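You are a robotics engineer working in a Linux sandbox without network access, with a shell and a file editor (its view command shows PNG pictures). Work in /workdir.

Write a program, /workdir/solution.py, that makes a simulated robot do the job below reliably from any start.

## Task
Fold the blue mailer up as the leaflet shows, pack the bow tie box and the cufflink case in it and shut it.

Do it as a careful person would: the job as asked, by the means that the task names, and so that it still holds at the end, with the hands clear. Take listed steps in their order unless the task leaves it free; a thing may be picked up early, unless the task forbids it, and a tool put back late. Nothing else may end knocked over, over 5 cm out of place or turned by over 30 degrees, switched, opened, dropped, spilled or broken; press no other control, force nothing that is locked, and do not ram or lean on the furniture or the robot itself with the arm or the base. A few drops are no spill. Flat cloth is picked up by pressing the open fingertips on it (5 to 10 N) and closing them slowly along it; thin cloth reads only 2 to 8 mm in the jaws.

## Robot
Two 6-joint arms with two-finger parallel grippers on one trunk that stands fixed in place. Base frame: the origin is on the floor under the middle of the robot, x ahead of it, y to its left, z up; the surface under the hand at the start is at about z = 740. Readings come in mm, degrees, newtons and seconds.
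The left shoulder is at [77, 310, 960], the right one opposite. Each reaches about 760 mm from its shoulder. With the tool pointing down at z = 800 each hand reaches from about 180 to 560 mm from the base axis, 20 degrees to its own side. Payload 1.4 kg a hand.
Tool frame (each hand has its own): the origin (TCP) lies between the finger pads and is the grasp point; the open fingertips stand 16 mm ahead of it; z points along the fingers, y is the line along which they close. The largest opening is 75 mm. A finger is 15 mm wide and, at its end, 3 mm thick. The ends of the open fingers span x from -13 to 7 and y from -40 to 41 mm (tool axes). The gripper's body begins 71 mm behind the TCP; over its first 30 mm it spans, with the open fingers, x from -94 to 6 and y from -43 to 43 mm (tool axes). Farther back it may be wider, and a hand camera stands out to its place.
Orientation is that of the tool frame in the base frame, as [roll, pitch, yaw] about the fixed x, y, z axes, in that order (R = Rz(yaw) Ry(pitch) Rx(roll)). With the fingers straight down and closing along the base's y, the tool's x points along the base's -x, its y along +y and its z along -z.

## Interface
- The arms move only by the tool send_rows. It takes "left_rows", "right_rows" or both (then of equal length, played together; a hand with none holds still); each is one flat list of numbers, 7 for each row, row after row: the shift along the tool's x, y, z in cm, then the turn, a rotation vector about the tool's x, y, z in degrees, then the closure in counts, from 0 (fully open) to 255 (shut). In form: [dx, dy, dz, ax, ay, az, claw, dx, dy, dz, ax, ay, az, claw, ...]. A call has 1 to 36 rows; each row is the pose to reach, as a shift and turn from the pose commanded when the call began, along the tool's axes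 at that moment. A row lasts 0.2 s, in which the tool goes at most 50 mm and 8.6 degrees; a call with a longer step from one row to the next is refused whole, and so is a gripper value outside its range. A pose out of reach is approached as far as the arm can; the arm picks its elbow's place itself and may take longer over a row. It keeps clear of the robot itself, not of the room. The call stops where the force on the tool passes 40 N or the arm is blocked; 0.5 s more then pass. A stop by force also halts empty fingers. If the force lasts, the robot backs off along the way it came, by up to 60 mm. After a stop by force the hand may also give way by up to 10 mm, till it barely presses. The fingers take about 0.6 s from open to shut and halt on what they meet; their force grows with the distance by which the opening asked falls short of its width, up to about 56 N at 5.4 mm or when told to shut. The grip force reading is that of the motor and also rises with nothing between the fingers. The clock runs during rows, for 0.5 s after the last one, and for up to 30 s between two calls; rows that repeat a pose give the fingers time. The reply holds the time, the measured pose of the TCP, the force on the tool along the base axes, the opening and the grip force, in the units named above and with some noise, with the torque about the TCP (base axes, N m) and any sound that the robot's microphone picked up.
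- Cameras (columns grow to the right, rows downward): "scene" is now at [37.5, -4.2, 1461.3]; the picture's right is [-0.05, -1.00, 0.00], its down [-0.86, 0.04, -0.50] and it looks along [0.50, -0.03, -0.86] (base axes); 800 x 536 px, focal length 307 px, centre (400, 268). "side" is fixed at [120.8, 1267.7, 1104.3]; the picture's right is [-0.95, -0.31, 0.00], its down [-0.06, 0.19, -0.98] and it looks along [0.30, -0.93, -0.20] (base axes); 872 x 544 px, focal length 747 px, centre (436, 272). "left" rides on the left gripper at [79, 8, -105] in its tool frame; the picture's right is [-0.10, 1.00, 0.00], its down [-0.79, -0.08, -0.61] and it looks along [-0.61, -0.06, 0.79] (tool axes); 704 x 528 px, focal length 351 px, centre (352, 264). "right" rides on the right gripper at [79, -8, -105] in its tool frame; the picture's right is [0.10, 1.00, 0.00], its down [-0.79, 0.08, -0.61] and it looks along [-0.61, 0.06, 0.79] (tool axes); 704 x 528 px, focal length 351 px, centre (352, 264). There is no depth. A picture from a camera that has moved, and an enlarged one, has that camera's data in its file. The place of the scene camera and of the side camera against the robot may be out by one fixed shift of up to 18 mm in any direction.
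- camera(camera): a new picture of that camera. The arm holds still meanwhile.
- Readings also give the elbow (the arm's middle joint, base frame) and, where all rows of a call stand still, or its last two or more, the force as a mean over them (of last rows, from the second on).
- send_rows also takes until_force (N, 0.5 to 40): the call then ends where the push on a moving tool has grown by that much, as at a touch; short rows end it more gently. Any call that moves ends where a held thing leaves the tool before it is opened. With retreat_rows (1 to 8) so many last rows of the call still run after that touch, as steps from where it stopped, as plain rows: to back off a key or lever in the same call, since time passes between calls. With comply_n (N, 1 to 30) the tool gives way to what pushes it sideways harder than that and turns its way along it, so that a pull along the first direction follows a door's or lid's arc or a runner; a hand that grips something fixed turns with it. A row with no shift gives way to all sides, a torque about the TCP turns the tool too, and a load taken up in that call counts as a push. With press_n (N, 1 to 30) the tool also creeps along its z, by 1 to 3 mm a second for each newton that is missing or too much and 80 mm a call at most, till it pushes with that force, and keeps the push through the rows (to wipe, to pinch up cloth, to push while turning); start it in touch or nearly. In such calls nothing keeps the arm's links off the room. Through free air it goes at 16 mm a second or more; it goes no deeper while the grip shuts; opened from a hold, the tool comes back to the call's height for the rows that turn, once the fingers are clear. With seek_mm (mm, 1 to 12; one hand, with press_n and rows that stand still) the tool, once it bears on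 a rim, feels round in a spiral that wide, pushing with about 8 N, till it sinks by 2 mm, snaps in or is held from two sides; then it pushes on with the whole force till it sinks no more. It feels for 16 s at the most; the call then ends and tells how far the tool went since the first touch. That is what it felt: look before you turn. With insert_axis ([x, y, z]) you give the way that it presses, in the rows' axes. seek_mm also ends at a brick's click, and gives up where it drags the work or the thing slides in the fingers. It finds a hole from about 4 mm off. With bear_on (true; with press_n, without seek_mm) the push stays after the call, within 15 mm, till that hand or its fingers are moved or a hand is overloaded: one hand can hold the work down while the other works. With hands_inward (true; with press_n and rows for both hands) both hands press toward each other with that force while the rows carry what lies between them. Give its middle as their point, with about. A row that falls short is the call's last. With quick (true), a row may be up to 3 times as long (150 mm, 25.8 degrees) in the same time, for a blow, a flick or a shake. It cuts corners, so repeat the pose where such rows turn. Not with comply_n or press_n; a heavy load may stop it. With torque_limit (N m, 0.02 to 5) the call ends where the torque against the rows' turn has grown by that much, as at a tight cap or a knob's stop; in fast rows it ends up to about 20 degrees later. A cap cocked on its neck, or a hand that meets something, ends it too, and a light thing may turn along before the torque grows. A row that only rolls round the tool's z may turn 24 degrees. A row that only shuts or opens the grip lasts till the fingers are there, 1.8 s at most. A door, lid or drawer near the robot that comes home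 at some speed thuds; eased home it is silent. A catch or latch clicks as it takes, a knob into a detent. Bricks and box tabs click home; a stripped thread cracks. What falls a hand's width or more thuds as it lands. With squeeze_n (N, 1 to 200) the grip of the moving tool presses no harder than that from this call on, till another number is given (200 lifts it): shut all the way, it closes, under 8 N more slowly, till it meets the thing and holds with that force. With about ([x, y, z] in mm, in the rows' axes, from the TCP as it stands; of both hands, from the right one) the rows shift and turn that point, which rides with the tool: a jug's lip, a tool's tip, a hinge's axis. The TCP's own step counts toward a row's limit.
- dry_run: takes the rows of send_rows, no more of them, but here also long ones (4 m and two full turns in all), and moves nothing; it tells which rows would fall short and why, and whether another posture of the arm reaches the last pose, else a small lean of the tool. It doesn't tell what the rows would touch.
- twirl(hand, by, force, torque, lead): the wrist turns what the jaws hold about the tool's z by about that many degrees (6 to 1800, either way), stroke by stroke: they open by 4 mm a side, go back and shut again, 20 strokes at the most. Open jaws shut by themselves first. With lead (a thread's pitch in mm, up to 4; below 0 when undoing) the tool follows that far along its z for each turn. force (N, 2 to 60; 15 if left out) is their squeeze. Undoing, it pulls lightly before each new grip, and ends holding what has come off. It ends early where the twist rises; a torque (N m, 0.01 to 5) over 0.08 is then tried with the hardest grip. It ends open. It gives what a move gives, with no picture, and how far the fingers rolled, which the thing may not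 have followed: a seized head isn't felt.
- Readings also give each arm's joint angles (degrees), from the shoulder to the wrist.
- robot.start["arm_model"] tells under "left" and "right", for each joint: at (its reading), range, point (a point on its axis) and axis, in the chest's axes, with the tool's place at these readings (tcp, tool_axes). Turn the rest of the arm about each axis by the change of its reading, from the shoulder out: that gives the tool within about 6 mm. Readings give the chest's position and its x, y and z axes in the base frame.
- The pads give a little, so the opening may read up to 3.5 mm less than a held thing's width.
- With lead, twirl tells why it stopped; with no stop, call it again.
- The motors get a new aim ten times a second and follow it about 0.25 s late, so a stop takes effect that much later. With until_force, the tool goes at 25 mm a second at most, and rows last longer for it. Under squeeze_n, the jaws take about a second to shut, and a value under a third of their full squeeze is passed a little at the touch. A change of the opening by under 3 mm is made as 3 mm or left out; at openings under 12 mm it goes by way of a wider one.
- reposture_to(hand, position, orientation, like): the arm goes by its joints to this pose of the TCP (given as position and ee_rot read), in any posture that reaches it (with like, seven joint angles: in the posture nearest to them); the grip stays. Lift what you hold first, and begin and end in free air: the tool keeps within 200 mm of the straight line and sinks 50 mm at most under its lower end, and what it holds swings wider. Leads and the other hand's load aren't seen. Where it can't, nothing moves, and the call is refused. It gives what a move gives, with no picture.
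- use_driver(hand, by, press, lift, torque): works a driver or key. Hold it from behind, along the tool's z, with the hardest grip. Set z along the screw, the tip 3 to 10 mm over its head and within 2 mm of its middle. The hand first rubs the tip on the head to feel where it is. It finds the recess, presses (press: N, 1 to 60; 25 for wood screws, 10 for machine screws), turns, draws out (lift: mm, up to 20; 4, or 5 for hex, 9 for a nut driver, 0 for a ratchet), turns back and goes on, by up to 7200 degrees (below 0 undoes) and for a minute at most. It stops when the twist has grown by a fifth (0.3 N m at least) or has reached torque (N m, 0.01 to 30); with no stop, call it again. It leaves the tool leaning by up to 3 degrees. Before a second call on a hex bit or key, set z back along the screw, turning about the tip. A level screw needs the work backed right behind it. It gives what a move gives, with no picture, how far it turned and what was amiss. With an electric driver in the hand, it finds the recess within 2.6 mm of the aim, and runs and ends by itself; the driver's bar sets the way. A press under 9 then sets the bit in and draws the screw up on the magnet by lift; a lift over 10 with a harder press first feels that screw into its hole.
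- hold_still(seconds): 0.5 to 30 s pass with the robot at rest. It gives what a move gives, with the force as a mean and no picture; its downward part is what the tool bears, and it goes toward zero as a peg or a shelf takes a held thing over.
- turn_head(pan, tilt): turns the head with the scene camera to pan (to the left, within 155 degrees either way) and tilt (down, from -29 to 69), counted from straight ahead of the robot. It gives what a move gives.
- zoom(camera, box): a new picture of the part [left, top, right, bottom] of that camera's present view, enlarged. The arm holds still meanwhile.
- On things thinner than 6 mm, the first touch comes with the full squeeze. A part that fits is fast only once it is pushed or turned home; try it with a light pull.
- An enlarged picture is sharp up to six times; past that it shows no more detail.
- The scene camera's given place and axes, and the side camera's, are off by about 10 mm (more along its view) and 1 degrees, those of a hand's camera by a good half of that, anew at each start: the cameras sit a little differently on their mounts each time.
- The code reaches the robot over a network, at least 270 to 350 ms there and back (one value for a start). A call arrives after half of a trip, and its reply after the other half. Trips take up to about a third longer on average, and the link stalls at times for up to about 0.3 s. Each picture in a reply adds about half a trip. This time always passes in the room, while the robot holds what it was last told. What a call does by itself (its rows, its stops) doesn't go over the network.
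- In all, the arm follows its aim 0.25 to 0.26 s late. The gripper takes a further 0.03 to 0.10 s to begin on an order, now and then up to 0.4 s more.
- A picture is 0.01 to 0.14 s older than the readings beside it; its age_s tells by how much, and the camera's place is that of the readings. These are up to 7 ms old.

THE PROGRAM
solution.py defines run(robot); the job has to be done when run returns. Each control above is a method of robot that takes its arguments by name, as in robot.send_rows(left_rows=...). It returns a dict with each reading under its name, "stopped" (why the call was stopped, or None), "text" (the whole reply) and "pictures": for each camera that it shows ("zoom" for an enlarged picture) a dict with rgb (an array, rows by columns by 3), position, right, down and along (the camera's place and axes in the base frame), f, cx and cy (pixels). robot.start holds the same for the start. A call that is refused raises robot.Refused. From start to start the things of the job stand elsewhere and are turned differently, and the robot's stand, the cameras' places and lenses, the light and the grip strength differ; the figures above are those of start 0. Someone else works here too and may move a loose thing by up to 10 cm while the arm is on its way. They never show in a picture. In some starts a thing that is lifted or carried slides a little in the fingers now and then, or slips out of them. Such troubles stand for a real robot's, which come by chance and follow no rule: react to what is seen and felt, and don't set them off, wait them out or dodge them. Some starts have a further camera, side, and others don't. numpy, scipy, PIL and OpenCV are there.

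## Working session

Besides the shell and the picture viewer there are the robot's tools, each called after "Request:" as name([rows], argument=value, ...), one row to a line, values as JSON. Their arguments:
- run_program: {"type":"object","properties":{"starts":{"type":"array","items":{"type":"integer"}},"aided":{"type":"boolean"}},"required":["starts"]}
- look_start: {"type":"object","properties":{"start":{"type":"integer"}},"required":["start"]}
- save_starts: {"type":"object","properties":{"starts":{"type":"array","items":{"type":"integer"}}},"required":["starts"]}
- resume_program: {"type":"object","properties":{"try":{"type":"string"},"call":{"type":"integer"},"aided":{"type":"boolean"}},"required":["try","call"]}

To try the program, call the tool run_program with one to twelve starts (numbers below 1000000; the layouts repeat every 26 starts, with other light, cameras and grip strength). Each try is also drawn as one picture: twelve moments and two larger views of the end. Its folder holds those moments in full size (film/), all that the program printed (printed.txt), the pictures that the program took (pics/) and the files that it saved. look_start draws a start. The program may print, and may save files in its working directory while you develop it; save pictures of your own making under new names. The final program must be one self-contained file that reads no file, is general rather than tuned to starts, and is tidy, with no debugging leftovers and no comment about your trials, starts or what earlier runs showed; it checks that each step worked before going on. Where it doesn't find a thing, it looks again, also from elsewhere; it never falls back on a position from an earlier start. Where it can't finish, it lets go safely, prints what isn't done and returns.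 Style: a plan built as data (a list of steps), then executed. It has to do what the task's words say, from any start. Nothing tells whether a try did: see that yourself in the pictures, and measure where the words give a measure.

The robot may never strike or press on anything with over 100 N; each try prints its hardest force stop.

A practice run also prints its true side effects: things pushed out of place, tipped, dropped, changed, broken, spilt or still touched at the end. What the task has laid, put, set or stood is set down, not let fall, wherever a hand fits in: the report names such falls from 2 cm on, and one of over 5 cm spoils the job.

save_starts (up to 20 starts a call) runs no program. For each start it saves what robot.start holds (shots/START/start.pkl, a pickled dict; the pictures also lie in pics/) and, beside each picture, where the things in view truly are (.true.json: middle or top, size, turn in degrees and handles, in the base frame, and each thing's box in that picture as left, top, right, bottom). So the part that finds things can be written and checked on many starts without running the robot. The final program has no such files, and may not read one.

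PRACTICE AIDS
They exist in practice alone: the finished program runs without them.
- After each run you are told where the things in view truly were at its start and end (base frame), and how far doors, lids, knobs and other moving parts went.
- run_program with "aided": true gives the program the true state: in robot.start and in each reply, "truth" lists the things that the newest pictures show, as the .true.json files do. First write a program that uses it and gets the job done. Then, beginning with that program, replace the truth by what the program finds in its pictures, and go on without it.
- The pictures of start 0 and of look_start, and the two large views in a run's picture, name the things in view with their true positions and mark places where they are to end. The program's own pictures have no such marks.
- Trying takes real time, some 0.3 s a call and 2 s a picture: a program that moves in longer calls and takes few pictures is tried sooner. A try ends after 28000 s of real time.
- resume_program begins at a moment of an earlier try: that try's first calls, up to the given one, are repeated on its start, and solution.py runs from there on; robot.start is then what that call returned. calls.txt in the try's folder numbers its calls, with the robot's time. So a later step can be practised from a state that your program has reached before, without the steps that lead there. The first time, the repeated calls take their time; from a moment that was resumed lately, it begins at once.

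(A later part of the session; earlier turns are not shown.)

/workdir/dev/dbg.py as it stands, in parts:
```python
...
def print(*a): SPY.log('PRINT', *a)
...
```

Request:
run_program(starts=[96,97,98,99,100,101,102,103,104,105])

```text
start 96: the program ran to its end; ended at 796 s after 319 calls; force stops 1, the hardest at 40 N; side effects: none; picture: runs/068_start96/film.png
truly, at the start (base frame, mm): blue mailer middle [365.0, -35.0, 741.0], turned -70.0 degrees; bow tie box middle [516.0, 264.0, 749.0], turned -38.0 degrees; blue mailer inside top [369.0, -33.0, 743.0], turned -70.0 degrees; cufflink case middle [335.0, -439.0, 751.0], turned -107.0 degrees; blue mailer right front ear middle [321.0, -180.0, 741.0], turned to -0.0 degrees (shut 90.0, open 0.0); blue mailer right outer wall middle [410.0, -159.0, 741.0], turned to -0.0 degrees (shut 90.0, open 0.0); blue mailer right wall top middle [423.0, -193.0, 741.0], turned to 0.0 degrees (shut 90.0, open 0.0); blue mailer right inner wall middle [435.0, -227.0, 741.0], turned to 0.0 degrees (shut 90.0, open 0.0); blue mailer front wall middle [278.0, -66.0, 741.0], turned to 0.0 degrees (shut 90.0, open 0.0); blue mailer right back ear middle [492.0, -117.0, 741.0], turned to 0.0 degrees (shut 90.0, open 0.0); blue mailer back wall middle [452.0, -3.0, 741.0], turned to -0.0 degrees (shut 90.0, open 0.0); blue mailer right lid wing middle [576.0, -77.0, 741.0], turned to 0.0 degrees (shut 90.0, open 0.0); blue mailer left front ear middle [238.0, 48.0, 741.0], turned to -0.0 degrees (shut 90.0, open 0.0); blue mailer left inner wall middle [295.0, 158.0, 741.0], turned to 0.0 degrees (shut 90.0, open 0.0); blue mailer left outer wall middle [320.0, 90.0, 741.0], turned to -0.0 degrees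 (shut 90.0, open 0.0); blue mailer lid middle [538.0, 28.0, 741.0], turned to -0.0 degrees (shut 90.0, open 0.0)
truly, at the end (base frame, mm): blue mailer middle [417.0, 4.0, 741.0], turned -88.0 degrees; bow tie box middle [449.0, 11.0, 752.0], turned 92.0 degrees; blue mailer inside top [421.0, 4.0, 743.0], turned -88.0 degrees; cufflink case middle [401.0, -9.0, 754.0], turned -88.0 degrees; blue mailer left wall top middle [415.0, 99.0, 809.0], turned to 80.4 degrees (shut 90.0, open 0.0); blue mailer left front ear middle [382.0, 98.0, 774.0], turned to 89.5 degrees (shut 90.0, open 0.0); blue mailer right front ear middle [387.0, -92.0, 774.0], turned to 89.5 degrees (shut 90.0, open 0.0); blue mailer right wall top middle [420.0, -91.0, 809.0], turned to 81.7 degrees (shut 90.0, open 0.0); blue mailer left outer wall middle [414.0, 103.0, 775.0], turned to 89.7 degrees (shut 90.0, open 0.0); blue mailer right outer wall middle [421.0, -94.0, 775.0], turned to 89.6 degrees (shut 90.0, open 0.0); blue mailer left inner wall middle [415.0, 95.0, 777.0], turned to 98.9 degrees (shut 90.0, open 0.0); blue mailer left lid wing middle [416.0, 91.0, 781.0], turned to 89.1 degrees (shut 90.0, open 0.0)
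truly, parts that move: blue mailer right front ear turns from 90 (shut) to 0 (open) degrees: -0 at the start, -9.8 to 159.8 on the way, 89.5 at the end; blue mailer right outer wall turns from 90 (shut) to 0 (open) degrees: -0 at the start, -0 to 90.4 on the way, 89.6 at the end; blue mailer right wall top turns from 90 (shut) to 0 (open) degrees: 0 at the start, -0.1 to 98.2 on the way, 81.7 at the end; blue mailer right inner wall turns from 90 (shut) to 0 (open) degrees: 0 at the start, -0.1 to 109.8 on the way, 97.6 at the end; blue mailer front wall turns from 90 (shut) to 0 (open) degrees: 0 at the start, 0 to 141 on the way, 89.3 at the end; blue mailer right back ear turns from 90 (shut) to 0 (open) degrees: 0 at the start, -48.8 to 149.5 on the way, 89.5 at the end; blue mailer back wall turns from 90 (shut) to 0 (open) degrees: -0 at the start, -0 to 152.2 on the way, 91.1 at the end; blue mailer right lid wing turns from 90 (shut) to 0 (open) degrees: 0 at the start, -0.1 to 92.4 on the way, 89.1 at the end
bend up the front wall: a move was stopped in row 12 (right hand): the force on the tool passed its limit at 40 N (the readings are from after the stop); the commanded pose is now the measured one
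The mailer is folded, packed and shut.

start 97: the program ran to its end; ended at 809 s after 323 calls; force stops 0; side effects: none; picture: runs/068_start97/film.png
truly, at the start (base frame, mm): blue mailer middle [511.0, 108.0, 741.0], turned 140.0 degrees; bow tie box middle [606.0, 332.0, 749.0], turned 113.0 degrees; blue mailer inside top [509.0, 105.0, 743.0], turned 140.0 degrees; cufflink case middle [457.0, -252.0, 751.0], turned -84.0 degrees; blue mailer tuck flap middle [339.0, -100.0, 741.0], turned to -0.0 degrees (shut 90.0, open 0.0); blue mailer right lid wing middle [308.0, 38.0, 741.0], turned to 0.0 degrees (shut 90.0, open 0.0); blue mailer lid middle [395.0, -33.0, 741.0], turned to -0.0 degrees (shut 90.0, open 0.0); blue mailer right back ear middle [360.0, 115.0, 741.0], turned to 0.0 degrees (shut 90.0, open 0.0); blue mailer back wall middle [452.0, 37.0, 741.0], turned to -0.0 degrees (shut 90.0, open 0.0); blue mailer left lid wing middle [481.0, -105.0, 741.0], turned to 0.0 degrees (shut 90.0, open 0.0); blue mailer left back ear middle [547.0, -39.0, 741.0], turned to 0.0 degrees (shut 90.0, open 0.0); blue mailer right outer wall middle [410.0, 192.0, 741.0], turned to -0.0 degrees (shut 90.0, open 0.0); blue mailer right wall top middle [381.0, 216.0, 741.0], turned to 0.0 degrees (shut 90.0, open 0.0); blue mailer right inner wall middle [353.0, 239.0, 741.0], turned to 0.0 degrees (shut 90.0, open 0.0); blue mailer left outer wall middle [613.0, 24.0, 741.0], turned to -0.0 degrees (shut 90.0, open 0.0); blue mailer right front ear middle [476.0, 256.0, 741.0], turned to -0.0 degrees (shut 90.0, open 0.0)
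truly, at the end (base frame, mm): blue mailer middle [429.0, 7.0, 741.0], turned -87.0 degrees; bow tie box middle [461.0, 17.0, 752.0], turned 93.0 degrees; blue mailer inside top [433.0, 7.0, 743.0], turned -87.0 degrees; cufflink case middle [413.0, -6.0, 754.0], turned -88.0 degrees; blue mailer left wall top middle [425.0, 102.0, 809.0], turned to 81.7 degrees (shut 90.0, open 0.0); blue mailer left front ear middle [392.0, 101.0, 774.0], turned to 89.5 degrees (shut 90.0, open 0.0); blue mailer left outer wall middle [425.0, 106.0, 775.0], turned to 89.6 degrees (shut 90.0, open 0.0); blue mailer right front ear middle [401.0, -89.0, 774.0], turned to 89.5 degrees (shut 90.0, open 0.0); blue mailer right wall top middle [434.0, -88.0, 809.0], turned to 81.2 degrees (shut 90.0, open 0.0); blue mailer left inner wall middle [425.0, 99.0, 777.0], turned to 97.6 degrees (shut 90.0, open 0.0); blue mailer left lid wing middle [426.0, 95.0, 781.0], turned to 89.1 degrees (shut 90.0, open 0.0)
truly, parts that move: blue mailer tuck flap turns from 90 (shut) to 0 (open) degrees: -0 at the start, -0 to 125 on the way, 88.2 at the end; blue mailer right lid wing turns from 90 (shut) to 0 (open) degrees: 0 at the start, 0 to 94.3 on the way, 89.1 at the end; blue mailer lid turns from 90 (shut) to 0 (open) degrees: -0 at the start, -11.2 to 91.4 on the way, 91.4 at the end; blue mailer right back ear turns from 90 (shut) to 0 (open) degrees: 0 at the start, -35.4 to 151.2 on the way, 89.5 at the end; blue mailer back wall turns from 90 (shut) to 0 (open) degrees: -0 at the start, -0 to 148.8 on the way, 90.9 at the end; blue mailer left lid wing turns from 90 (shut) to 0 (open) degrees: 0 at the start, -0.6 to 89.8 on the way, 89.1 at the end; blue mailer left back ear turns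 from 90 (shut) to 0 (open) degrees: 0 at the start, -35.4 to 147.1 on the way, 89.5 at the end; blue mailer right outer wall turns from 90 (shut) to 0 (open) degrees: -0 at the start, -0 to 90.4 on the way, 89.7 at the end
The mailer is folded, packed and shut.

start 98: the program ran to its end; ended at 796 s after 304 calls; force stops 0; side effects: none; picture: runs/068_start98/film.png
truly, at the start (base frame, mm): blue mailer middle [404.0, 44.0, 741.0], turned -89.0 degrees; bow tie box middle [325.0, 457.0, 749.0], turned 139.0 degrees; blue mailer inside top [408.0, 44.0, 743.0], turned -89.0 degrees; cufflink case middle [346.0, -343.0, 751.0], turned 76.0 degrees; blue mailer left front ear middle [311.0, 164.0, 741.0], turned to -0.0 degrees (shut 90.0, open 0.0); blue mailer left outer wall middle [402.0, 176.0, 741.0], turned to -0.0 degrees (shut 90.0, open 0.0); blue mailer front wall middle [312.0, 43.0, 741.0], turned to 0.0 degrees (shut 90.0, open 0.0); blue mailer left wall top middle [401.0, 213.0, 741.0], turned to 0.0 degrees (shut 90.0, open 0.0); blue mailer left inner wall middle [401.0, 249.0, 741.0], turned to 0.0 degrees (shut 90.0, open 0.0); blue mailer left back ear middle [493.0, 167.0, 741.0], turned to 0.0 degrees (shut 90.0, open 0.0); blue mailer back wall middle [497.0, 46.0, 741.0], turned to -0.0 degrees (shut 90.0, open 0.0); blue mailer right front ear middle [315.0, -78.0, 741.0], turned to -0.0 degrees (shut 90.0, open 0.0); blue mailer right outer wall middle [406.0, -88.0, 741.0], turned to -0.0 degrees (shut 90.0, open 0.0); blue mailer left lid wing middle [586.0, 159.0, 741.0], turned to 0.0 degrees (shut 90.0, open 0.0); blue mailer right wall top middle [407.0, -125.0, 741.0], turned to 0.0 degrees (shut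 90.0, open 0.0); blue mailer right inner wall middle [407.0, -161.0, 741.0], turned to 0.0 degrees (shut 90.0, open 0.0)
truly, at the end (base frame, mm): blue mailer middle [439.0, -1.0, 741.0], turned -87.0 degrees; bow tie box middle [470.0, 9.0, 752.0], turned -88.0 degrees; blue mailer inside top [443.0, -1.0, 743.0], turned -87.0 degrees; cufflink case middle [422.0, -12.0, 754.0], turned 92.0 degrees; blue mailer left wall top middle [435.0, 94.0, 809.0], turned to 81.3 degrees (shut 90.0, open 0.0); blue mailer left front ear middle [402.0, 92.0, 774.0], turned to 89.5 degrees (shut 90.0, open 0.0); blue mailer right front ear middle [410.0, -98.0, 774.0], turned to 89.5 degrees (shut 90.0, open 0.0); blue mailer right wall top middle [443.0, -96.0, 809.0], turned to 81.2 degrees (shut 90.0, open 0.0); blue mailer left outer wall middle [435.0, 97.0, 775.0], turned to 89.6 degrees (shut 90.0, open 0.0); blue mailer left inner wall middle [435.0, 90.0, 777.0], turned to 98.0 degrees (shut 90.0, open 0.0); blue mailer right outer wall middle [443.0, -100.0, 775.0], turned to 89.7 degrees (shut 90.0, open 0.0)
truly, parts that move: blue mailer left front ear turns from 90 (shut) to 0 (open) degrees: -0 at the start, -7.6 to 161.3 on the way, 89.5 at the end; blue mailer left outer wall turns from 90 (shut) to 0 (open) degrees: -0 at the start, -0 to 90.4 on the way, 89.6 at the end; blue mailer front wall turns from 90 (shut) to 0 (open) degrees: 0 at the start, 0 to 140 on the way, 89.4 at the end; blue mailer left wall top turns from 90 (shut) to 0 (open) degrees: 0 at the start, 0 to 98.1 on the way, 81.3 at the end; blue mailer left inner wall turns from 90 (shut) to 0 (open) degrees: 0 at the start, 0 to 99.7 on the way, 98 at the end; blue mailer left back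 ear turns from 90 (shut) to 0 (open) degrees: 0 at the start, -31.7 to 150.4 on the way, 89.5 at the end; blue mailer back wall turns from 90 (shut) to 0 (open) degrees: -0 at the start, -0.1 to 147.9 on the way, 91 at the end; blue mailer right front ear turns from 90 (shut) to 0 (open) degrees: -0 at the start, -7.6 to 161.6 on the way, 89.5 at the end
The mailer is folded, packed and shut.

start 99: the program ran to its end; ended at 938 s after 369 calls; force stops 0; side effects: none; picture: runs/068_start99/film.png
truly, at the start (base frame, mm): blue mailer middle [406.0, 62.0, 741.0], turned -25.0 degrees; bow tie box middle [355.0, 410.0, 749.0], turned -63.0 degrees; blue mailer inside top [408.0, 65.0, 743.0], turned -25.0 degrees; cufflink case middle [363.0, -246.0, 751.0], turned 12.0 degrees; blue mailer left front ear middle [258.0, 31.0, 741.0], turned to -0.0 degrees (shut 90.0, open 0.0); blue mailer front wall middle [367.0, -22.0, 741.0], turned to 0.0 degrees (shut 90.0, open 0.0); blue mailer left outer wall middle [287.0, 118.0, 741.0], turned to -0.0 degrees (shut 90.0, open 0.0); blue mailer left wall top middle [253.0, 134.0, 741.0], turned to -0.0 degrees (shut 90.0, open 0.0); blue mailer left back ear middle [335.0, 196.0, 741.0], turned to 0.0 degrees (shut 90.0, open 0.0); blue mailer left inner wall middle [221.0, 149.0, 741.0], turned to -0.0 degrees (shut 90.0, open 0.0); blue mailer left lid wing middle [383.0, 276.0, 741.0], turned to 0.0 degrees (shut 90.0, open 0.0); blue mailer back wall middle [446.0, 146.0, 741.0], turned to -0.0 degrees (shut 90.0, open 0.0); blue mailer right front ear middle [477.0, -72.0, 741.0], turned to -0.0 degrees (shut 90.0, open 0.0); blue mailer lid middle [484.0, 228.0, 741.0], turned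 to -0.0 degrees (shut 90.0, open 0.0); blue mailer right outer wall middle [526.0, 6.0, 741.0], turned to -0.0 degrees (shut 90.0, open 0.0); blue mailer right back ear middle [555.0, 93.0, 741.0], turned to 0.0 degrees (shut 90.0, open 0.0)
truly, at the end (base frame, mm): blue mailer middle [409.0, 0.0, 741.0], turned -88.0 degrees; bow tie box middle [441.0, 11.0, 752.0], turned -89.0 degrees; blue mailer inside top [413.0, 0.0, 743.0], turned -88.0 degrees; cufflink case middle [393.0, -12.0, 754.0], turned 91.0 degrees; blue mailer left wall top middle [406.0, 96.0, 809.0], turned to 81.5 degrees (shut 90.0, open 0.0); blue mailer left front ear middle [374.0, 94.0, 774.0], turned to 89.5 degrees (shut 90.0, open 0.0); blue mailer left outer wall middle [406.0, 99.0, 775.0], turned to 89.6 degrees (shut 90.0, open 0.0); blue mailer left inner wall middle [407.0, 92.0, 777.0], turned to 97.8 degrees (shut 90.0, open 0.0); blue mailer right wall top middle [412.0, -95.0, 809.0], turned to 85.5 degrees (shut 90.0, open 0.0); blue mailer right front ear middle [379.0, -96.0, 774.0], turned to 89.5 degrees (shut 90.0, open 0.0); blue mailer left lid wing middle [408.0, 88.0, 781.0], turned to 89.1 degrees (shut 90.0, open 0.0); blue mailer left back ear middle [439.0, 96.0, 773.0], turned to 89.5 degrees (shut 90.0, open 0.0); blue mailer right outer wall middle [412.0, -98.0, 775.0], turned to 89.6 degrees (shut 90.0, open 0.0); blue mailer right inner wall middle [412.0, -91.0, 776.0], turned to 93.9 degrees (shut 90.0, open 0.0)
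truly, parts that move: blue mailer left front ear turns from 90 (shut) to 0 (open) degrees: -0 at the start, -10.8 to 162 on the way, 89.5 at the end; blue mailer front wall turns from 90 (shut) to 0 (open) degrees: 0 at the start, 0 to 141.5 on the way, 89.4 at the end; blue mailer left outer wall turns from 90 (shut) to 0 (open) degrees: -0 at the start, -0 to 90.4 on the way, 89.6 at the end; blue mailer left wall top turns from 90 (shut) to 0 (open) degrees: -0 at the start, -0 to 98.1 on the way, 81.5 at the end; blue mailer left back ear turns from 90 (shut) to 0 (open) degrees: 0 at the start, -47.6 to 147.6 on the way, 89.5 at the end; blue mailer left inner wall turns from 90 (shut) to 0 (open) degrees: -0 at the start, -0 to 99.8 on the way, 97.8 at the end; blue mailer left lid wing turns from 90 (shut) to 0 (open) degrees: 0 at the start, -0.1 to 91.1 on the way, 89.1 at the end; blue mailer back wall turns from 90 (shut) to 0 (open) degrees: -0 at the start, -0 to 151.8 on the way, 91 at the end
The mailer is folded, packed and shut.

start 100: the program ran to its end; ended at 835 s after 331 calls; force stops 1, the hardest at 40 N; side effects: none; picture: runs/068_start100/film.png
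truly, at the start (base frame, mm): blue mailer middle [433.0, -52.0, 741.0], turned -89.0 degrees; bow tie box middle [623.0, 231.0, 749.0], turned 66.0 degrees; blue mailer inside top [437.0, -52.0, 743.0], turned -89.0 degrees; cufflink case middle [551.0, -270.0, 751.0], turned 177.0 degrees; blue mailer right inner wall middle [435.0, -257.0, 741.0], turned to 0.0 degrees (shut 90.0, open 0.0); blue mailer right wall top middle [434.0, -221.0, 741.0], turned to 0.0 degrees (shut 90.0, open 0.0); blue mailer left inner wall middle [431.0, 153.0, 741.0], turned to 0.0 degrees (shut 90.0, open 0.0); blue mailer right front ear middle [343.0, -174.0, 741.0], turned to -0.0 degrees (shut 90.0, open 0.0); blue mailer right outer wall middle [434.0, -184.0, 741.0], turned to -0.0 degrees (shut 90.0, open 0.0); blue mailer left wall top middle [431.0, 117.0, 741.0], turned to 0.0 degrees (shut 90.0, open 0.0)
truly, at the end (base frame, mm): blue mailer middle [446.0, -6.0, 741.0], turned -86.0 degrees; bow tie box middle [476.0, 4.0, 752.0], turned -86.0 degrees; blue mailer inside top [450.0, -6.0, 743.0], turned -86.0 degrees; cufflink case middle [426.0, -17.0, 754.0], turned -86.0 degrees; blue mailer right front ear middle [419.0, -103.0, 774.0], turned to 89.5 degrees (shut 90.0, open 0.0); blue mailer right wall top middle [452.0, -101.0, 809.0], turned to 81.0 degrees (shut 90.0, open 0.0); blue mailer left wall top middle [439.0, 89.0, 809.0], turned to 81.4 degrees (shut 90.0, open 0.0); blue mailer left front ear middle [406.0, 87.0, 774.0], turned to 89.5 degrees (shut 90.0, open 0.0); blue mailer right outer wall middle [453.0, -104.0, 775.0], turned to 89.7 degrees (shut 90.0, open 0.0)
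truly, parts that move: blue mailer right inner wall turns from 90 (shut) to 0 (open) degrees: 0 at the start, 0 to 103 on the way, 98.3 at the end; blue mailer right wall top turns from 90 (shut) to 0 (open) degrees: 0 at the start, 0 to 98.6 on the way, 81 at the end; blue mailer left inner wall turns from 90 (shut) to 0 (open) degrees: 0 at the start, 0 to 99.4 on the way, 98 at the end; blue mailer right front ear turns from 90 (shut) to 0 (open) degrees: -0 at the start, -5.1 to 160.7 on the way, 89.5 at the end; blue mailer right outer wall turns from 90 (shut) to 0 (open) degrees: -0 at the start, -0 to 90.4 on the way, 89.7 at the end; blue mailer left wall top turns from 90 (shut) to 0 (open) degrees: 0 at the start, 0 to 98.1 on the way, 81.4 at the end; blue mailer right back ear turns from 90 (shut) to 0 (open) degrees: 0 at the start, -52.9 to 147.7 on the way, 89.5 at the end; blue mailer left outer wall turns from 90 (shut) to 0 (open) degrees: -0 at the start, -0 to 90.5 on the way, 89.6 at the end
bend up the front wall: a move was stopped in row 12 (right hand): the force on the tool passed its limit at 40 N (the readings are from after the stop); the commanded pose is now the measured one
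The mailer is folded, packed and shut.

start 101: the program ran to its end; ended at 851 s after 346 calls; force stops 0; side effects: none; picture: runs/068_start101/film.png
truly, at the start (base frame, mm): blue mailer middle [512.0, 134.0, 741.0], turned -164.0 degrees; bow tie box middle [355.0, 379.0, 749.0], turned -103.0 degrees; blue mailer inside top [513.0, 130.0, 743.0], turned -164.0 degrees; cufflink case middle [420.0, -297.0, 751.0], turned 97.0 degrees; blue mailer right front ear middle [370.0, 189.0, 741.0], turned to -0.0 degrees (shut 90.0, open 0.0); blue mailer right wall top middle [349.0, 88.0, 741.0], turned to 0.0 degrees (shut 90.0, open 0.0); blue mailer right outer wall middle [385.0, 98.0, 741.0], turned to -0.0 degrees (shut 90.0, open 0.0); blue mailer right inner wall middle [314.0, 79.0, 741.0], turned to 0.0 degrees (shut 90.0, open 0.0); blue mailer front wall middle [487.0, 223.0, 741.0], turned to 0.0 degrees (shut 90.0, open 0.0); blue mailer right back ear middle [420.0, 14.0, 741.0], turned to 0.0 degrees (shut 90.0, open 0.0); blue mailer back wall middle [537.0, 45.0, 741.0], turned to -0.0 degrees (shut 90.0, open 0.0); blue mailer left front ear middle [604.0, 255.0, 741.0], turned to -0.0 degrees (shut 90.0, open 0.0); blue mailer left outer wall middle [639.0, 170.0, 741.0], turned to -0.0 degrees (shut 90.0, open 0.0); blue mailer right lid wing middle [454.0, -73.0, 741.0], turned to 0.0 degrees (shut 90.0, open 0.0); blue mailer left wall top middle [674.0, 180.0, 741.0], turned to 0.0 degrees (shut 90.0, open 0.0); blue mailer lid middle [562.0, -42.0, 741.0], turned to -0.0 degrees (shut 90.0, open 0.0)
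truly, at the end (base frame, mm): blue mailer middle [446.0, -5.0, 741.0], turned -87.0 degrees; bow tie box middle [477.0, 0.0, 752.0], turned -87.0 degrees; blue mailer inside top [450.0, -5.0, 743.0], turned -87.0 degrees; cufflink case middle [428.0, -15.0, 754.0], turned 93.0 degrees; blue mailer right front ear middle [418.0, -102.0, 774.0], turned to 89.5 degrees (shut 90.0, open 0.0); blue mailer right wall top middle [451.0, -101.0, 809.0], turned to 80.5 degrees (shut 90.0, open 0.0); blue mailer right outer wall middle [451.0, -104.0, 775.0], turned to 89.7 degrees (shut 90.0, open 0.0); blue mailer left wall top middle [441.0, 90.0, 809.0], turned to 80.5 degrees (shut 90.0, open 0.0)
truly, parts that move: blue mailer right front ear turns from 90 (shut) to 0 (open) degrees: -0 at the start, -11.9 to 158.1 on the way, 89.5 at the end; blue mailer right wall top turns from 90 (shut) to 0 (open) degrees: 0 at the start, -0.1 to 98.7 on the way, 80.5 at the end; blue mailer right outer wall turns from 90 (shut) to 0 (open) degrees: -0 at the start, -0 to 90.5 on the way, 89.7 at the end; blue mailer right inner wall turns from 90 (shut) to 0 (open) degrees: 0 at the start, -0.1 to 108.8 on the way, 98.8 at the end; blue mailer front wall turns from 90 (shut) to 0 (open) degrees: 0 at the start, 0 to 142 on the way, 89.4 at the end; blue mailer right back ear turns from 90 (shut) to 0 (open) degrees: 0 at the start, -57.7 to 156.9 on the way, 89.5 at the end; blue mailer back wall turns from 90 (shut) to 0 (open) degrees: -0 at the start, -0 to 154.7 on the way, 91 at the end; blue mailer left front ear turns from 90 (shut) to 0 (open) degrees: -0 at the start, -11.9 to 159 on the way, 89.5 at the end
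pack the cufflink case: the cufflink case is not between the fingers
The mailer is folded, packed and shut.

start 102: the program ran to its end; ended at 824 s after 327 calls; force stops 1, the hardest at 40 N; side effects: none; picture: runs/068_start102/film.png
truly, at the start (base frame, mm): blue mailer middle [423.0, 53.0, 741.0], turned -34.0 degrees; bow tie box middle [315.0, 457.0, 749.0], turned 155.0 degrees; blue mailer inside top [426.0, 56.0, 743.0], turned -34.0 degrees; cufflink case middle [309.0, -130.0, 751.0], turned 96.0 degrees; blue mailer left back ear middle [375.0, 197.0, 741.0], turned to 0.0 degrees (shut 90.0, open 0.0); blue mailer left wall top middle [284.0, 149.0, 741.0], turned to 0.0 degrees (shut 90.0, open 0.0); blue mailer left inner wall middle [254.0, 169.0, 741.0], turned to 0.0 degrees (shut 90.0, open 0.0); blue mailer left outer wall middle [314.0, 128.0, 741.0], turned to -0.0 degrees (shut 90.0, open 0.0); blue mailer left lid wing middle [435.0, 268.0, 741.0], turned to 0.0 degrees (shut 90.0, open 0.0); blue mailer left front ear middle [272.0, 47.0, 741.0], turned to -0.0 degrees (shut 90.0, open 0.0); blue mailer back wall middle [476.0, 130.0, 741.0], turned to -0.0 degrees (shut 90.0, open 0.0); blue mailer lid middle [527.0, 204.0, 741.0], turned to -0.0 degrees (shut 90.0, open 0.0); blue mailer front wall middle [371.0, -23.0, 741.0], turned to 0.0 degrees (shut 90.0, open 0.0); blue mailer tuck flap middle [577.0, 276.0, 741.0], turned to -0.0 degrees (shut 90.0, open 0.0); blue mailer right back ear middle [575.0, 60.0, 741.0], turned to 0.0 degrees (shut 90.0, open 0.0); blue mailer right lid wing middle [620.0, 141.0, 741.0], turned to 0.0 degrees (shut 90.0, open 0.0)
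truly, at the end (base frame, mm): blue mailer middle [421.0, 3.0, 741.0], turned -87.0 degrees; bow tie box middle [452.0, 8.0, 752.0], turned 93.0 degrees; blue mailer inside top [425.0, 3.0, 743.0], turned -87.0 degrees; cufflink case middle [405.0, -11.0, 754.0], turned 92.0 degrees; blue mailer left wall top middle [416.0, 98.0, 809.0], turned to 80.7 degrees (shut 90.0, open 0.0); blue mailer left front ear middle [383.0, 96.0, 774.0], turned to 89.6 degrees (shut 90.0, open 0.0); blue mailer left outer wall middle [416.0, 101.0, 775.0], turned to 89.7 degrees (shut 90.0, open 0.0); blue mailer left inner wall middle [416.0, 94.0, 777.0], turned to 98.7 degrees (shut 90.0, open 0.0); blue mailer left lid wing middle [418.0, 90.0, 781.0], turned to 89.1 degrees (shut 90.0, open 0.0); blue mailer right front ear middle [393.0, -94.0, 774.0], turned to 89.6 degrees (shut 90.0, open 0.0)
truly, parts that move: blue mailer left back ear turns from 90 (shut) to 0 (open) degrees: 0 at the start, -59.3 to 154.3 on the way, 89.5 at the end; blue mailer left wall top turns from 90 (shut) to 0 (open) degrees: 0 at the start, 0 to 98 on the way, 80.7 at the end; blue mailer left inner wall turns from 90 (shut) to 0 (open) degrees: 0 at the start, 0 to 108.5 on the way, 98.7 at the end; blue mailer left outer wall turns from 90 (shut) to 0 (open) degrees: -0 at the start, -0 to 90.4 on the way, 89.7 at the end; blue mailer left lid wing turns from 90 (shut) to 0 (open) degrees: 0 at the start, -0.7 to 90.2 on the way, 89.1 at the end; blue mailer left front ear turns from 90 (shut) to 0 (open) degrees: -0 at the start, -11 to 161.3 on the way, 89.6 at the end; blue mailer back wall turns from 90 (shut) to 0 (open) degrees: -0 at the start, -0.1 to 155.2 on the way, 90.8 at the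 end; blue mailer lid turns from 90 (shut) to 0 (open) degrees: -0 at the start, -11.7 to 91.5 on the way, 91.5 at the end
bend up the front wall: a move was stopped in row 12 (right hand): the force on the tool passed its limit at 40 N (the readings are from after the stop); the commanded pose is now the measured one
The mailer is folded, packed and shut.

start 103: the program ran to its end; ended at 879 s after 350 calls; force stops 0; side effects: none; picture: runs/068_start103/film.png
truly, at the start (base frame, mm): blue mailer middle [506.0, 49.0, 741.0], turned 2.0 degrees; bow tie box middle [539.0, 423.0, 749.0], turned -60.0 degrees; blue mailer inside top [506.0, 53.0, 743.0], turned 2.0 degrees; cufflink case middle [368.0, -342.0, 751.0], turned 36.0 degrees; blue mailer left front ear middle [389.0, -47.0, 741.0], turned to -0.0 degrees (shut 90.0, open 0.0); blue mailer left inner wall middle [301.0, 40.0, 741.0], turned to 0.0 degrees (shut 90.0, open 0.0); blue mailer left wall top middle [337.0, 42.0, 741.0], turned to 0.0 degrees (shut 90.0, open 0.0); blue mailer left outer wall middle [374.0, 43.0, 741.0], turned to -0.0 degrees (shut 90.0, open 0.0); blue mailer left back ear middle [381.0, 135.0, 741.0], turned to 0.0 degrees (shut 90.0, open 0.0); blue mailer front wall middle [510.0, -43.0, 741.0], turned to 0.0 degrees (shut 90.0, open 0.0); blue mailer left lid wing middle [387.0, 228.0, 741.0], turned to 0.0 degrees (shut 90.0, open 0.0); blue mailer back wall middle [502.0, 141.0, 741.0], turned to -0.0 degrees (shut 90.0, open 0.0); blue mailer lid middle [498.0, 232.0, 741.0], turned to -0.0 degrees (shut 90.0, open 0.0); blue mailer tuck flap middle [495.0, 319.0, 741.0], turned to -0.0 degrees (shut 90.0, open 0.0); blue mailer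 right front ear middle [631.0, -37.0, 741.0], turned to -0.0 degrees (shut 90.0, open 0.0); blue mailer right outer wall middle [638.0, 54.0, 741.0], turned to -0.0 degrees (shut 90.0, open 0.0)
truly, at the end (base frame, mm): blue mailer middle [424.0, -4.0, 741.0], turned -92.0 degrees; bow tie box middle [455.0, -4.0, 752.0], turned -92.0 degrees; blue mailer inside top [428.0, -4.0, 743.0], turned -92.0 degrees; cufflink case middle [402.0, -14.0, 754.0], turned 85.0 degrees; blue mailer right wall top middle [421.0, -99.0, 809.0], turned to 80.9 degrees (shut 90.0, open 0.0); blue mailer left wall top middle [427.0, 91.0, 809.0], turned to 81.0 degrees (shut 90.0, open 0.0); blue mailer left front ear middle [394.0, 92.0, 774.0], turned to 89.5 degrees (shut 90.0, open 0.0); blue mailer right front ear middle [388.0, -98.0, 774.0], turned to 89.5 degrees (shut 90.0, open 0.0); blue mailer right outer wall middle [421.0, -102.0, 775.0], turned to 89.7 degrees (shut 90.0, open 0.0); blue mailer left outer wall middle [427.0, 95.0, 775.0], turned to 89.7 degrees (shut 90.0, open 0.0); blue mailer right inner wall middle [421.0, -95.0, 777.0], turned to 98.4 degrees (shut 90.0, open 0.0); blue mailer left inner wall middle [427.0, 88.0, 777.0], turned to 98.3 degrees (shut 90.0, open 0.0); blue mailer right lid wing middle [422.0, -91.0, 781.0], turned to 89.1 degrees (shut 90.0, open 0.0); blue mailer left lid wing middle [428.0, 83.0, 781.0], turned to 89.1 degrees (shut 90.0, open 0.0)
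truly, parts that move: blue mailer left front ear turns from 90 (shut) to 0 (open) degrees: -0 at the start, -8.1 to 161.2 on the way, 89.5 at the end; blue mailer left inner wall turns from 90 (shut) to 0 (open) degrees: 0 at the start, -0.1 to 105.6 on the way, 98.3 at the end; blue mailer left wall top turns from 90 (shut) to 0 (open) degrees: 0 at the start, -0.1 to 98.4 on the way, 81 at the end; blue mailer left outer wall turns from 90 (shut) to 0 (open) degrees: -0 at the start, -0 to 90.4 on the way, 89.7 at the end; blue mailer left back ear turns from 90 (shut) to 0 (open) degrees: 0 at the start, -53.5 to 153.9 on the way, 89.5 at the end; blue mailer front wall turns from 90 (shut) to 0 (open) degrees: 0 at the start, 0 to 140.2 on the way, 89.3 at the end; blue mailer left lid wing turns from 90 (shut) to 0 (open) degrees: 0 at the start, 0 to 90.5 on the way, 89.1 at the end; blue mailer back wall turns from 90 (shut) to 0 (open) degrees: -0 at the start, -0 to 153.6 on the way, 91 at the end
pack the bow tie box: the bow tie box is no longer where it was
The mailer is folded, packed and shut.

start 104: the program ran to its end; ended at 772 s after 304 calls; force stops 0; side effects: none; picture: runs/068_start104/film.png
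truly, at the start (base frame, mm): blue mailer middle [479.0, -92.0, 741.0], turned -23.0 degrees; bow tie box middle [473.0, 455.0, 749.0], turned -57.0 degrees; blue mailer inside top [481.0, -89.0, 743.0], turned -23.0 degrees; cufflink case middle [477.0, -418.0, 751.0], turned -136.0 degrees; blue mailer left front ear middle [332.0, -129.0, 741.0], turned to -0.0 degrees (shut 90.0, open 0.0); blue mailer left outer wall middle [358.0, -41.0, 741.0], turned to -0.0 degrees (shut 90.0, open 0.0); blue mailer left wall top middle [324.0, -26.0, 741.0], turned to -0.0 degrees (shut 90.0, open 0.0); blue mailer left inner wall middle [290.0, -12.0, 741.0], turned to -0.0 degrees (shut 90.0, open 0.0); blue mailer front wall middle [443.0, -177.0, 741.0], turned to 0.0 degrees (shut 90.0, open 0.0); blue mailer left back ear middle [403.0, 39.0, 741.0], turned to 0.0 degrees (shut 90.0, open 0.0); blue mailer back wall middle [515.0, -7.0, 741.0], turned to -0.0 degrees (shut 90.0, open 0.0); blue mailer right front ear middle [555.0, -224.0, 741.0], turned to -0.0 degrees (shut 90.0, open 0.0); blue mailer right outer wall middle [601.0, -144.0, 741.0], turned to -0.0 degrees (shut 90.0, open 0.0); blue mailer left lid wing middle [448.0, 120.0, 741.0], turned to 0.0 degrees (shut 90.0, open 0.0); blue mailer right wall top middle [635.0, -158.0, 741.0], turned to 0.0 degrees (shut 90.0, open 0.0); blue mailer lid middle [551.0, 76.0, 741.0], turned to -0.0 degrees (shut 90.0, open 0.0)
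truly, at the end (base frame, mm): blue mailer middle [455.0, 3.0, 741.0], turned -86.0 degrees; bow tie box middle [485.0, 14.0, 752.0], turned 94.0 degrees; blue mailer inside top [459.0, 3.0, 743.0], turned -86.0 degrees; cufflink case middle [438.0, -9.0, 754.0], turned -86.0 degrees; blue mailer left wall top middle [448.0, 98.0, 809.0], turned to 81.4 degrees (shut 90.0, open 0.0); blue mailer left front ear middle [415.0, 96.0, 774.0], turned to 89.5 degrees (shut 90.0, open 0.0); blue mailer right front ear middle [428.0, -94.0, 774.0], turned to 89.5 degrees (shut 90.0, open 0.0); blue mailer right wall top middle [461.0, -92.0, 809.0], turned to 81.1 degrees (shut 90.0, open 0.0); blue mailer left outer wall middle [448.0, 101.0, 775.0], turned to 89.6 degrees (shut 90.0, open 0.0)
truly, parts that move: blue mailer left front ear turns from 90 (shut) to 0 (open) degrees: -0 at the start, -10.5 to 159.1 on the way, 89.5 at the end; blue mailer left outer wall turns from 90 (shut) to 0 (open) degrees: -0 at the start, -0 to 90.4 on the way, 89.6 at the end; blue mailer left wall top turns from 90 (shut) to 0 (open) degrees: -0 at the start, -0 to 99 on the way, 81.4 at the end; blue mailer left inner wall turns from 90 (shut) to 0 (open) degrees: -0 at the start, -0 to 105.3 on the way, 97.9 at the end; blue mailer front wall turns from 90 (shut) to 0 (open) degrees: 0 at the start, 0 to 141.3 on the way, 89.3 at the end; blue mailer left back ear turns from 90 (shut) to 0 (open) degrees: 0 at the start, -40.9 to 152.9 on the way, 89.5 at the end; blue mailer back wall turns from 90 (shut) to 0 (open) degrees: -0 at the start, -0 to 150.1 on the way, 91 at the end; blue mailer right front ear turns from 90 (shut) to 0 (open) degrees: -0 at the start, -10.5 to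 160.8 on the way, 89.5 at the end
The mailer is folded, packed and shut.

start 105: the program ran to its end; ended at 855 s after 332 calls; force stops 0; side effects: none; picture: runs/068_start105/film.png
truly, at the start (base frame, mm): blue mailer middle [417.0, -130.0, 741.0], turned -12.0 degrees; bow tie box middle [495.0, 308.0, 749.0], turned -13.0 degrees; blue mailer inside top [417.0, -126.0, 743.0], turned -12.0 degrees; cufflink case middle [450.0, -498.0, 751.0], turned -16.0 degrees; blue mailer left lid wing middle [344.0, 73.0, 741.0], turned to 0.0 degrees (shut 90.0, open 0.0); blue mailer left front ear middle [279.0, -194.0, 741.0], turned to -0.0 degrees (shut 90.0, open 0.0); blue mailer front wall middle [398.0, -220.0, 741.0], turned to 0.0 degrees (shut 90.0, open 0.0); blue mailer left back ear middle [316.0, -16.0, 741.0], turned to 0.0 degrees (shut 90.0, open 0.0); blue mailer lid middle [454.0, 50.0, 741.0], turned to -0.0 degrees (shut 90.0, open 0.0); blue mailer left outer wall middle [287.0, -103.0, 741.0], turned to -0.0 degrees (shut 90.0, open 0.0); blue mailer tuck flap middle [471.0, 135.0, 741.0], turned to -0.0 degrees (shut 90.0, open 0.0); blue mailer left wall top middle [251.0, -95.0, 741.0], turned to -0.0 degrees (shut 90.0, open 0.0); blue mailer back wall middle [435.0, -39.0, 741.0], turned to -0.0 degrees (shut 90.0, open 0.0); blue mailer left inner wall middle [216.0, -88.0, 741.0], turned to -0.0 degrees (shut 90.0, open 0.0); blue mailer right front ear middle [517.0, -243.0, 741.0], turned to -0.0 degrees (shut 90.0, open 0.0); blue mailer right lid wing middle [563.0, 28.0, 741.0], turned to 0.0 degrees (shut 90.0, open 0.0)
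truly, at the end (base frame, mm): blue mailer middle [440.0, -3.0, 741.0], turned -86.0 degrees; bow tie box middle [471.0, 5.0, 752.0], turned 93.0 degrees; blue mailer inside top [444.0, -2.0, 743.0], turned -86.0 degrees; cufflink case middle [423.0, -13.0, 754.0], turned -87.0 degrees; blue mailer right front ear middle [413.0, -100.0, 774.0], turned to 89.5 degrees (shut 90.0, open 0.0); blue mailer right wall top middle [446.0, -98.0, 809.0], turned to 80.8 degrees (shut 90.0, open 0.0); blue mailer left wall top middle [434.0, 92.0, 809.0], turned to 86.4 degrees (shut 90.0, open 0.0); blue mailer left front ear middle [401.0, 90.0, 774.0], turned to 89.5 degrees (shut 90.0, open 0.0); blue mailer right outer wall middle [446.0, -101.0, 775.0], turned to 89.7 degrees (shut 90.0, open 0.0); blue mailer left outer wall middle [434.0, 96.0, 775.0], turned to 89.6 degrees (shut 90.0, open 0.0); blue mailer right inner wall middle [446.0, -94.0, 777.0], turned to 98.6 degrees (shut 90.0, open 0.0); blue mailer right lid wing middle [447.0, -90.0, 781.0], turned to 89.1 degrees (shut 90.0, open 0.0)
truly, parts that move: blue mailer left lid wing turns from 90 (shut) to 0 (open) degrees: 0 at the start, 0 to 93.9 on the way, 89.1 at the end; blue mailer left front ear turns from 90 (shut) to 0 (open) degrees: -0 at the start, -4.7 to 161.5 on the way, 89.5 at the end; blue mailer front wall turns from 90 (shut) to 0 (open) degrees: 0 at the start, 0 to 138 on the way, 89.4 at the end; blue mailer left back ear turns from 90 (shut) to 0 (open) degrees: 0 at the start, -48.7 to 157.9 on the way, 89.5 at the end; blue mailer lid turns from 90 (shut) to 0 (open) degrees: -0 at the start, -13.4 to 91.4 on the way, 91.4 at the end; blue mailer left outer wall turns from 90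 (shut) to 0 (open) degrees: -0 at the start, -0 to 90.5 on the way, 89.6 at the end; blue mailer tuck flap turns from 90 (shut) to 0 (open) degrees: -0 at the start, -0 to 125.1 on the way, 88.2 at the end; blue mailer left wall top turns from 90 (shut) to 0 (open) degrees: -0 at the start, -0 to 98.8 on the way, 86.4 at the end
The mailer is folded, packed and shut.
```

```bash
cd /workdir; cp -r src src_068; cp solution.py solution_068.py; ls runs/068_start96 runs/068_start96/film; python3 -c "
from PIL import Image; import glob
for f in sorted(glob.glob('runs/068_start96/film/*'))[-3:]+['runs/068_start96/film.png']: print(f, Image.open(f).size)"
```

```text
runs/068_start96:
calls.txt
film
film.png
pics
printed.txt
solution.py

runs/068_start96/film:
00_0s.png
01_21s.png
02_60s.png
03_89s.png
04_128s.png
05_166s.png
06_246s.png
07_312s.png
08_448s.png
09_558s.png
10_735s.png
11_796s.png
runs/068_start96/film/09_558s.png (640, 400)
runs/068_start96/film/10_735s.png (640, 400)
runs/068_start96/film/11_796s.png (640, 400)
runs/068_start96/film.png (1280, 1000)
```

View /workdir/runs/068_start101/film.png

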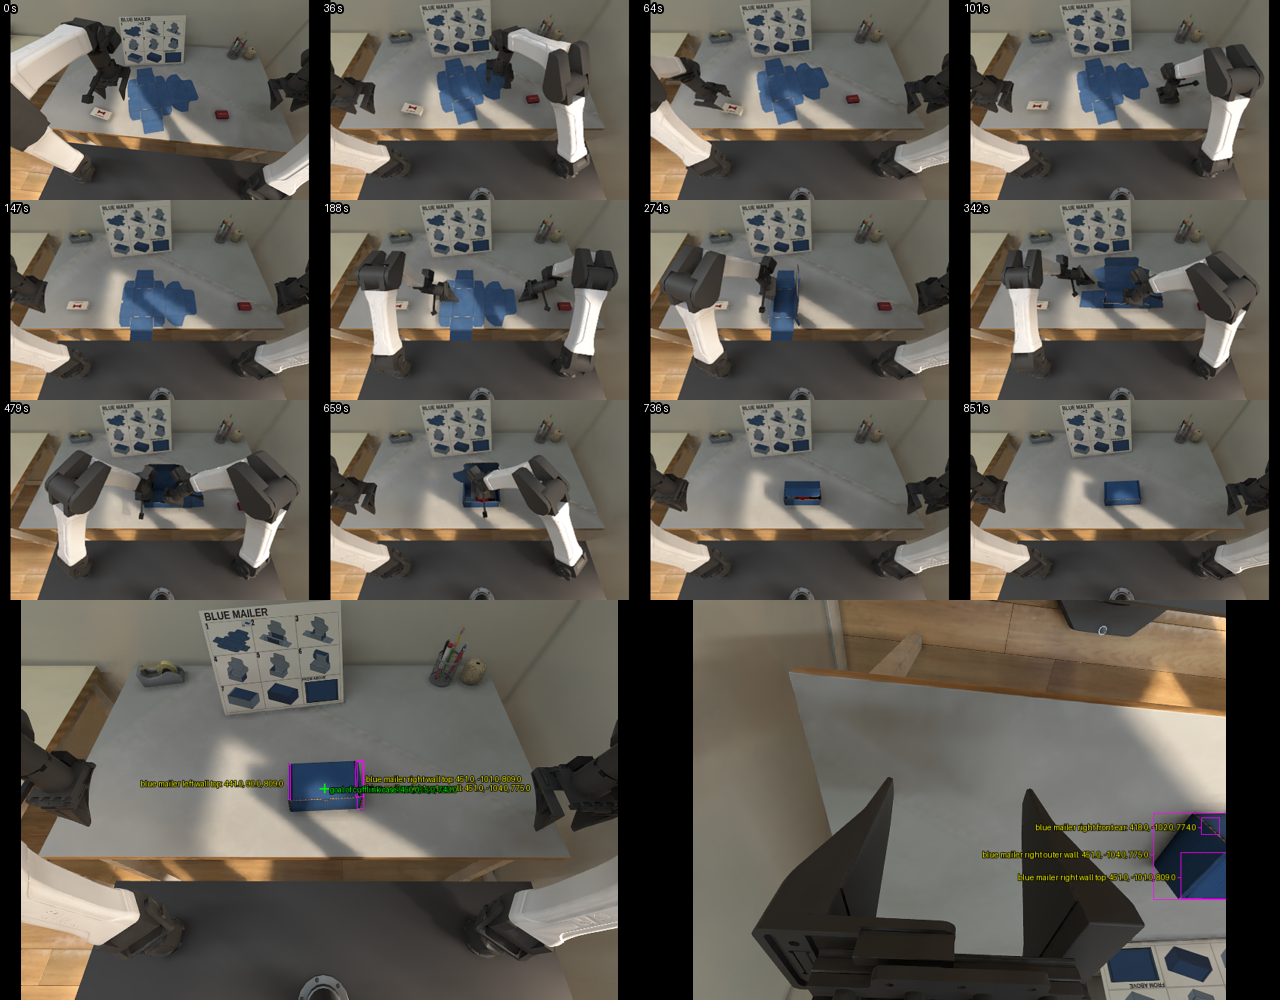

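```bash
cd /workdir && ls runs/068_start96/pics | tail -8; cat > dev/ends.py <<'E'
"""ends.py RUN: the last scene close-up and the last hand picture of each start"""
import sys,glob,cv2,numpy as np
tiles=[]
for d in sorted(glob.glob(f'runs/{sys.argv[1]}_start*'),key=lambda d:int(d.split('start')[1])):
    z=sorted(glob.glob(d+'/pics/*zoom*.png')); h=sorted(glob.glob(d+'/pics/*_right.png')+glob.glob(d+'/pics/*_left.png'))
    row=[]
    for f in (z[-1],h[-1]):
        im=cv2.resize(cv2.imread(f),(330,240),interpolation=cv2.INTER_AREA); im=((im/255.)**.65*255).astype(np.uint8)
        cv2.putText(im,d.split('start')[1]+' '+f.split('/')[-1][:3],(4,18),0,.6,(0,255,255),2); row.append(im)
    tiles.append(np.hstack(row))
while len(tiles)%2: tiles.append(np.zeros_like(tiles[0]))
cv2.imwrite('view/ends.png',np.vstack([np.hstack(tiles[i:i+2]) for i in range(0,len(tiles),2)]))
E
python3 dev/ends.py 068
```

```text
346_right.json
346_right.png
351_zoom.json
351_zoom.png
365_zoom.json
365_zoom.png
367_right.json
367_right.png
```

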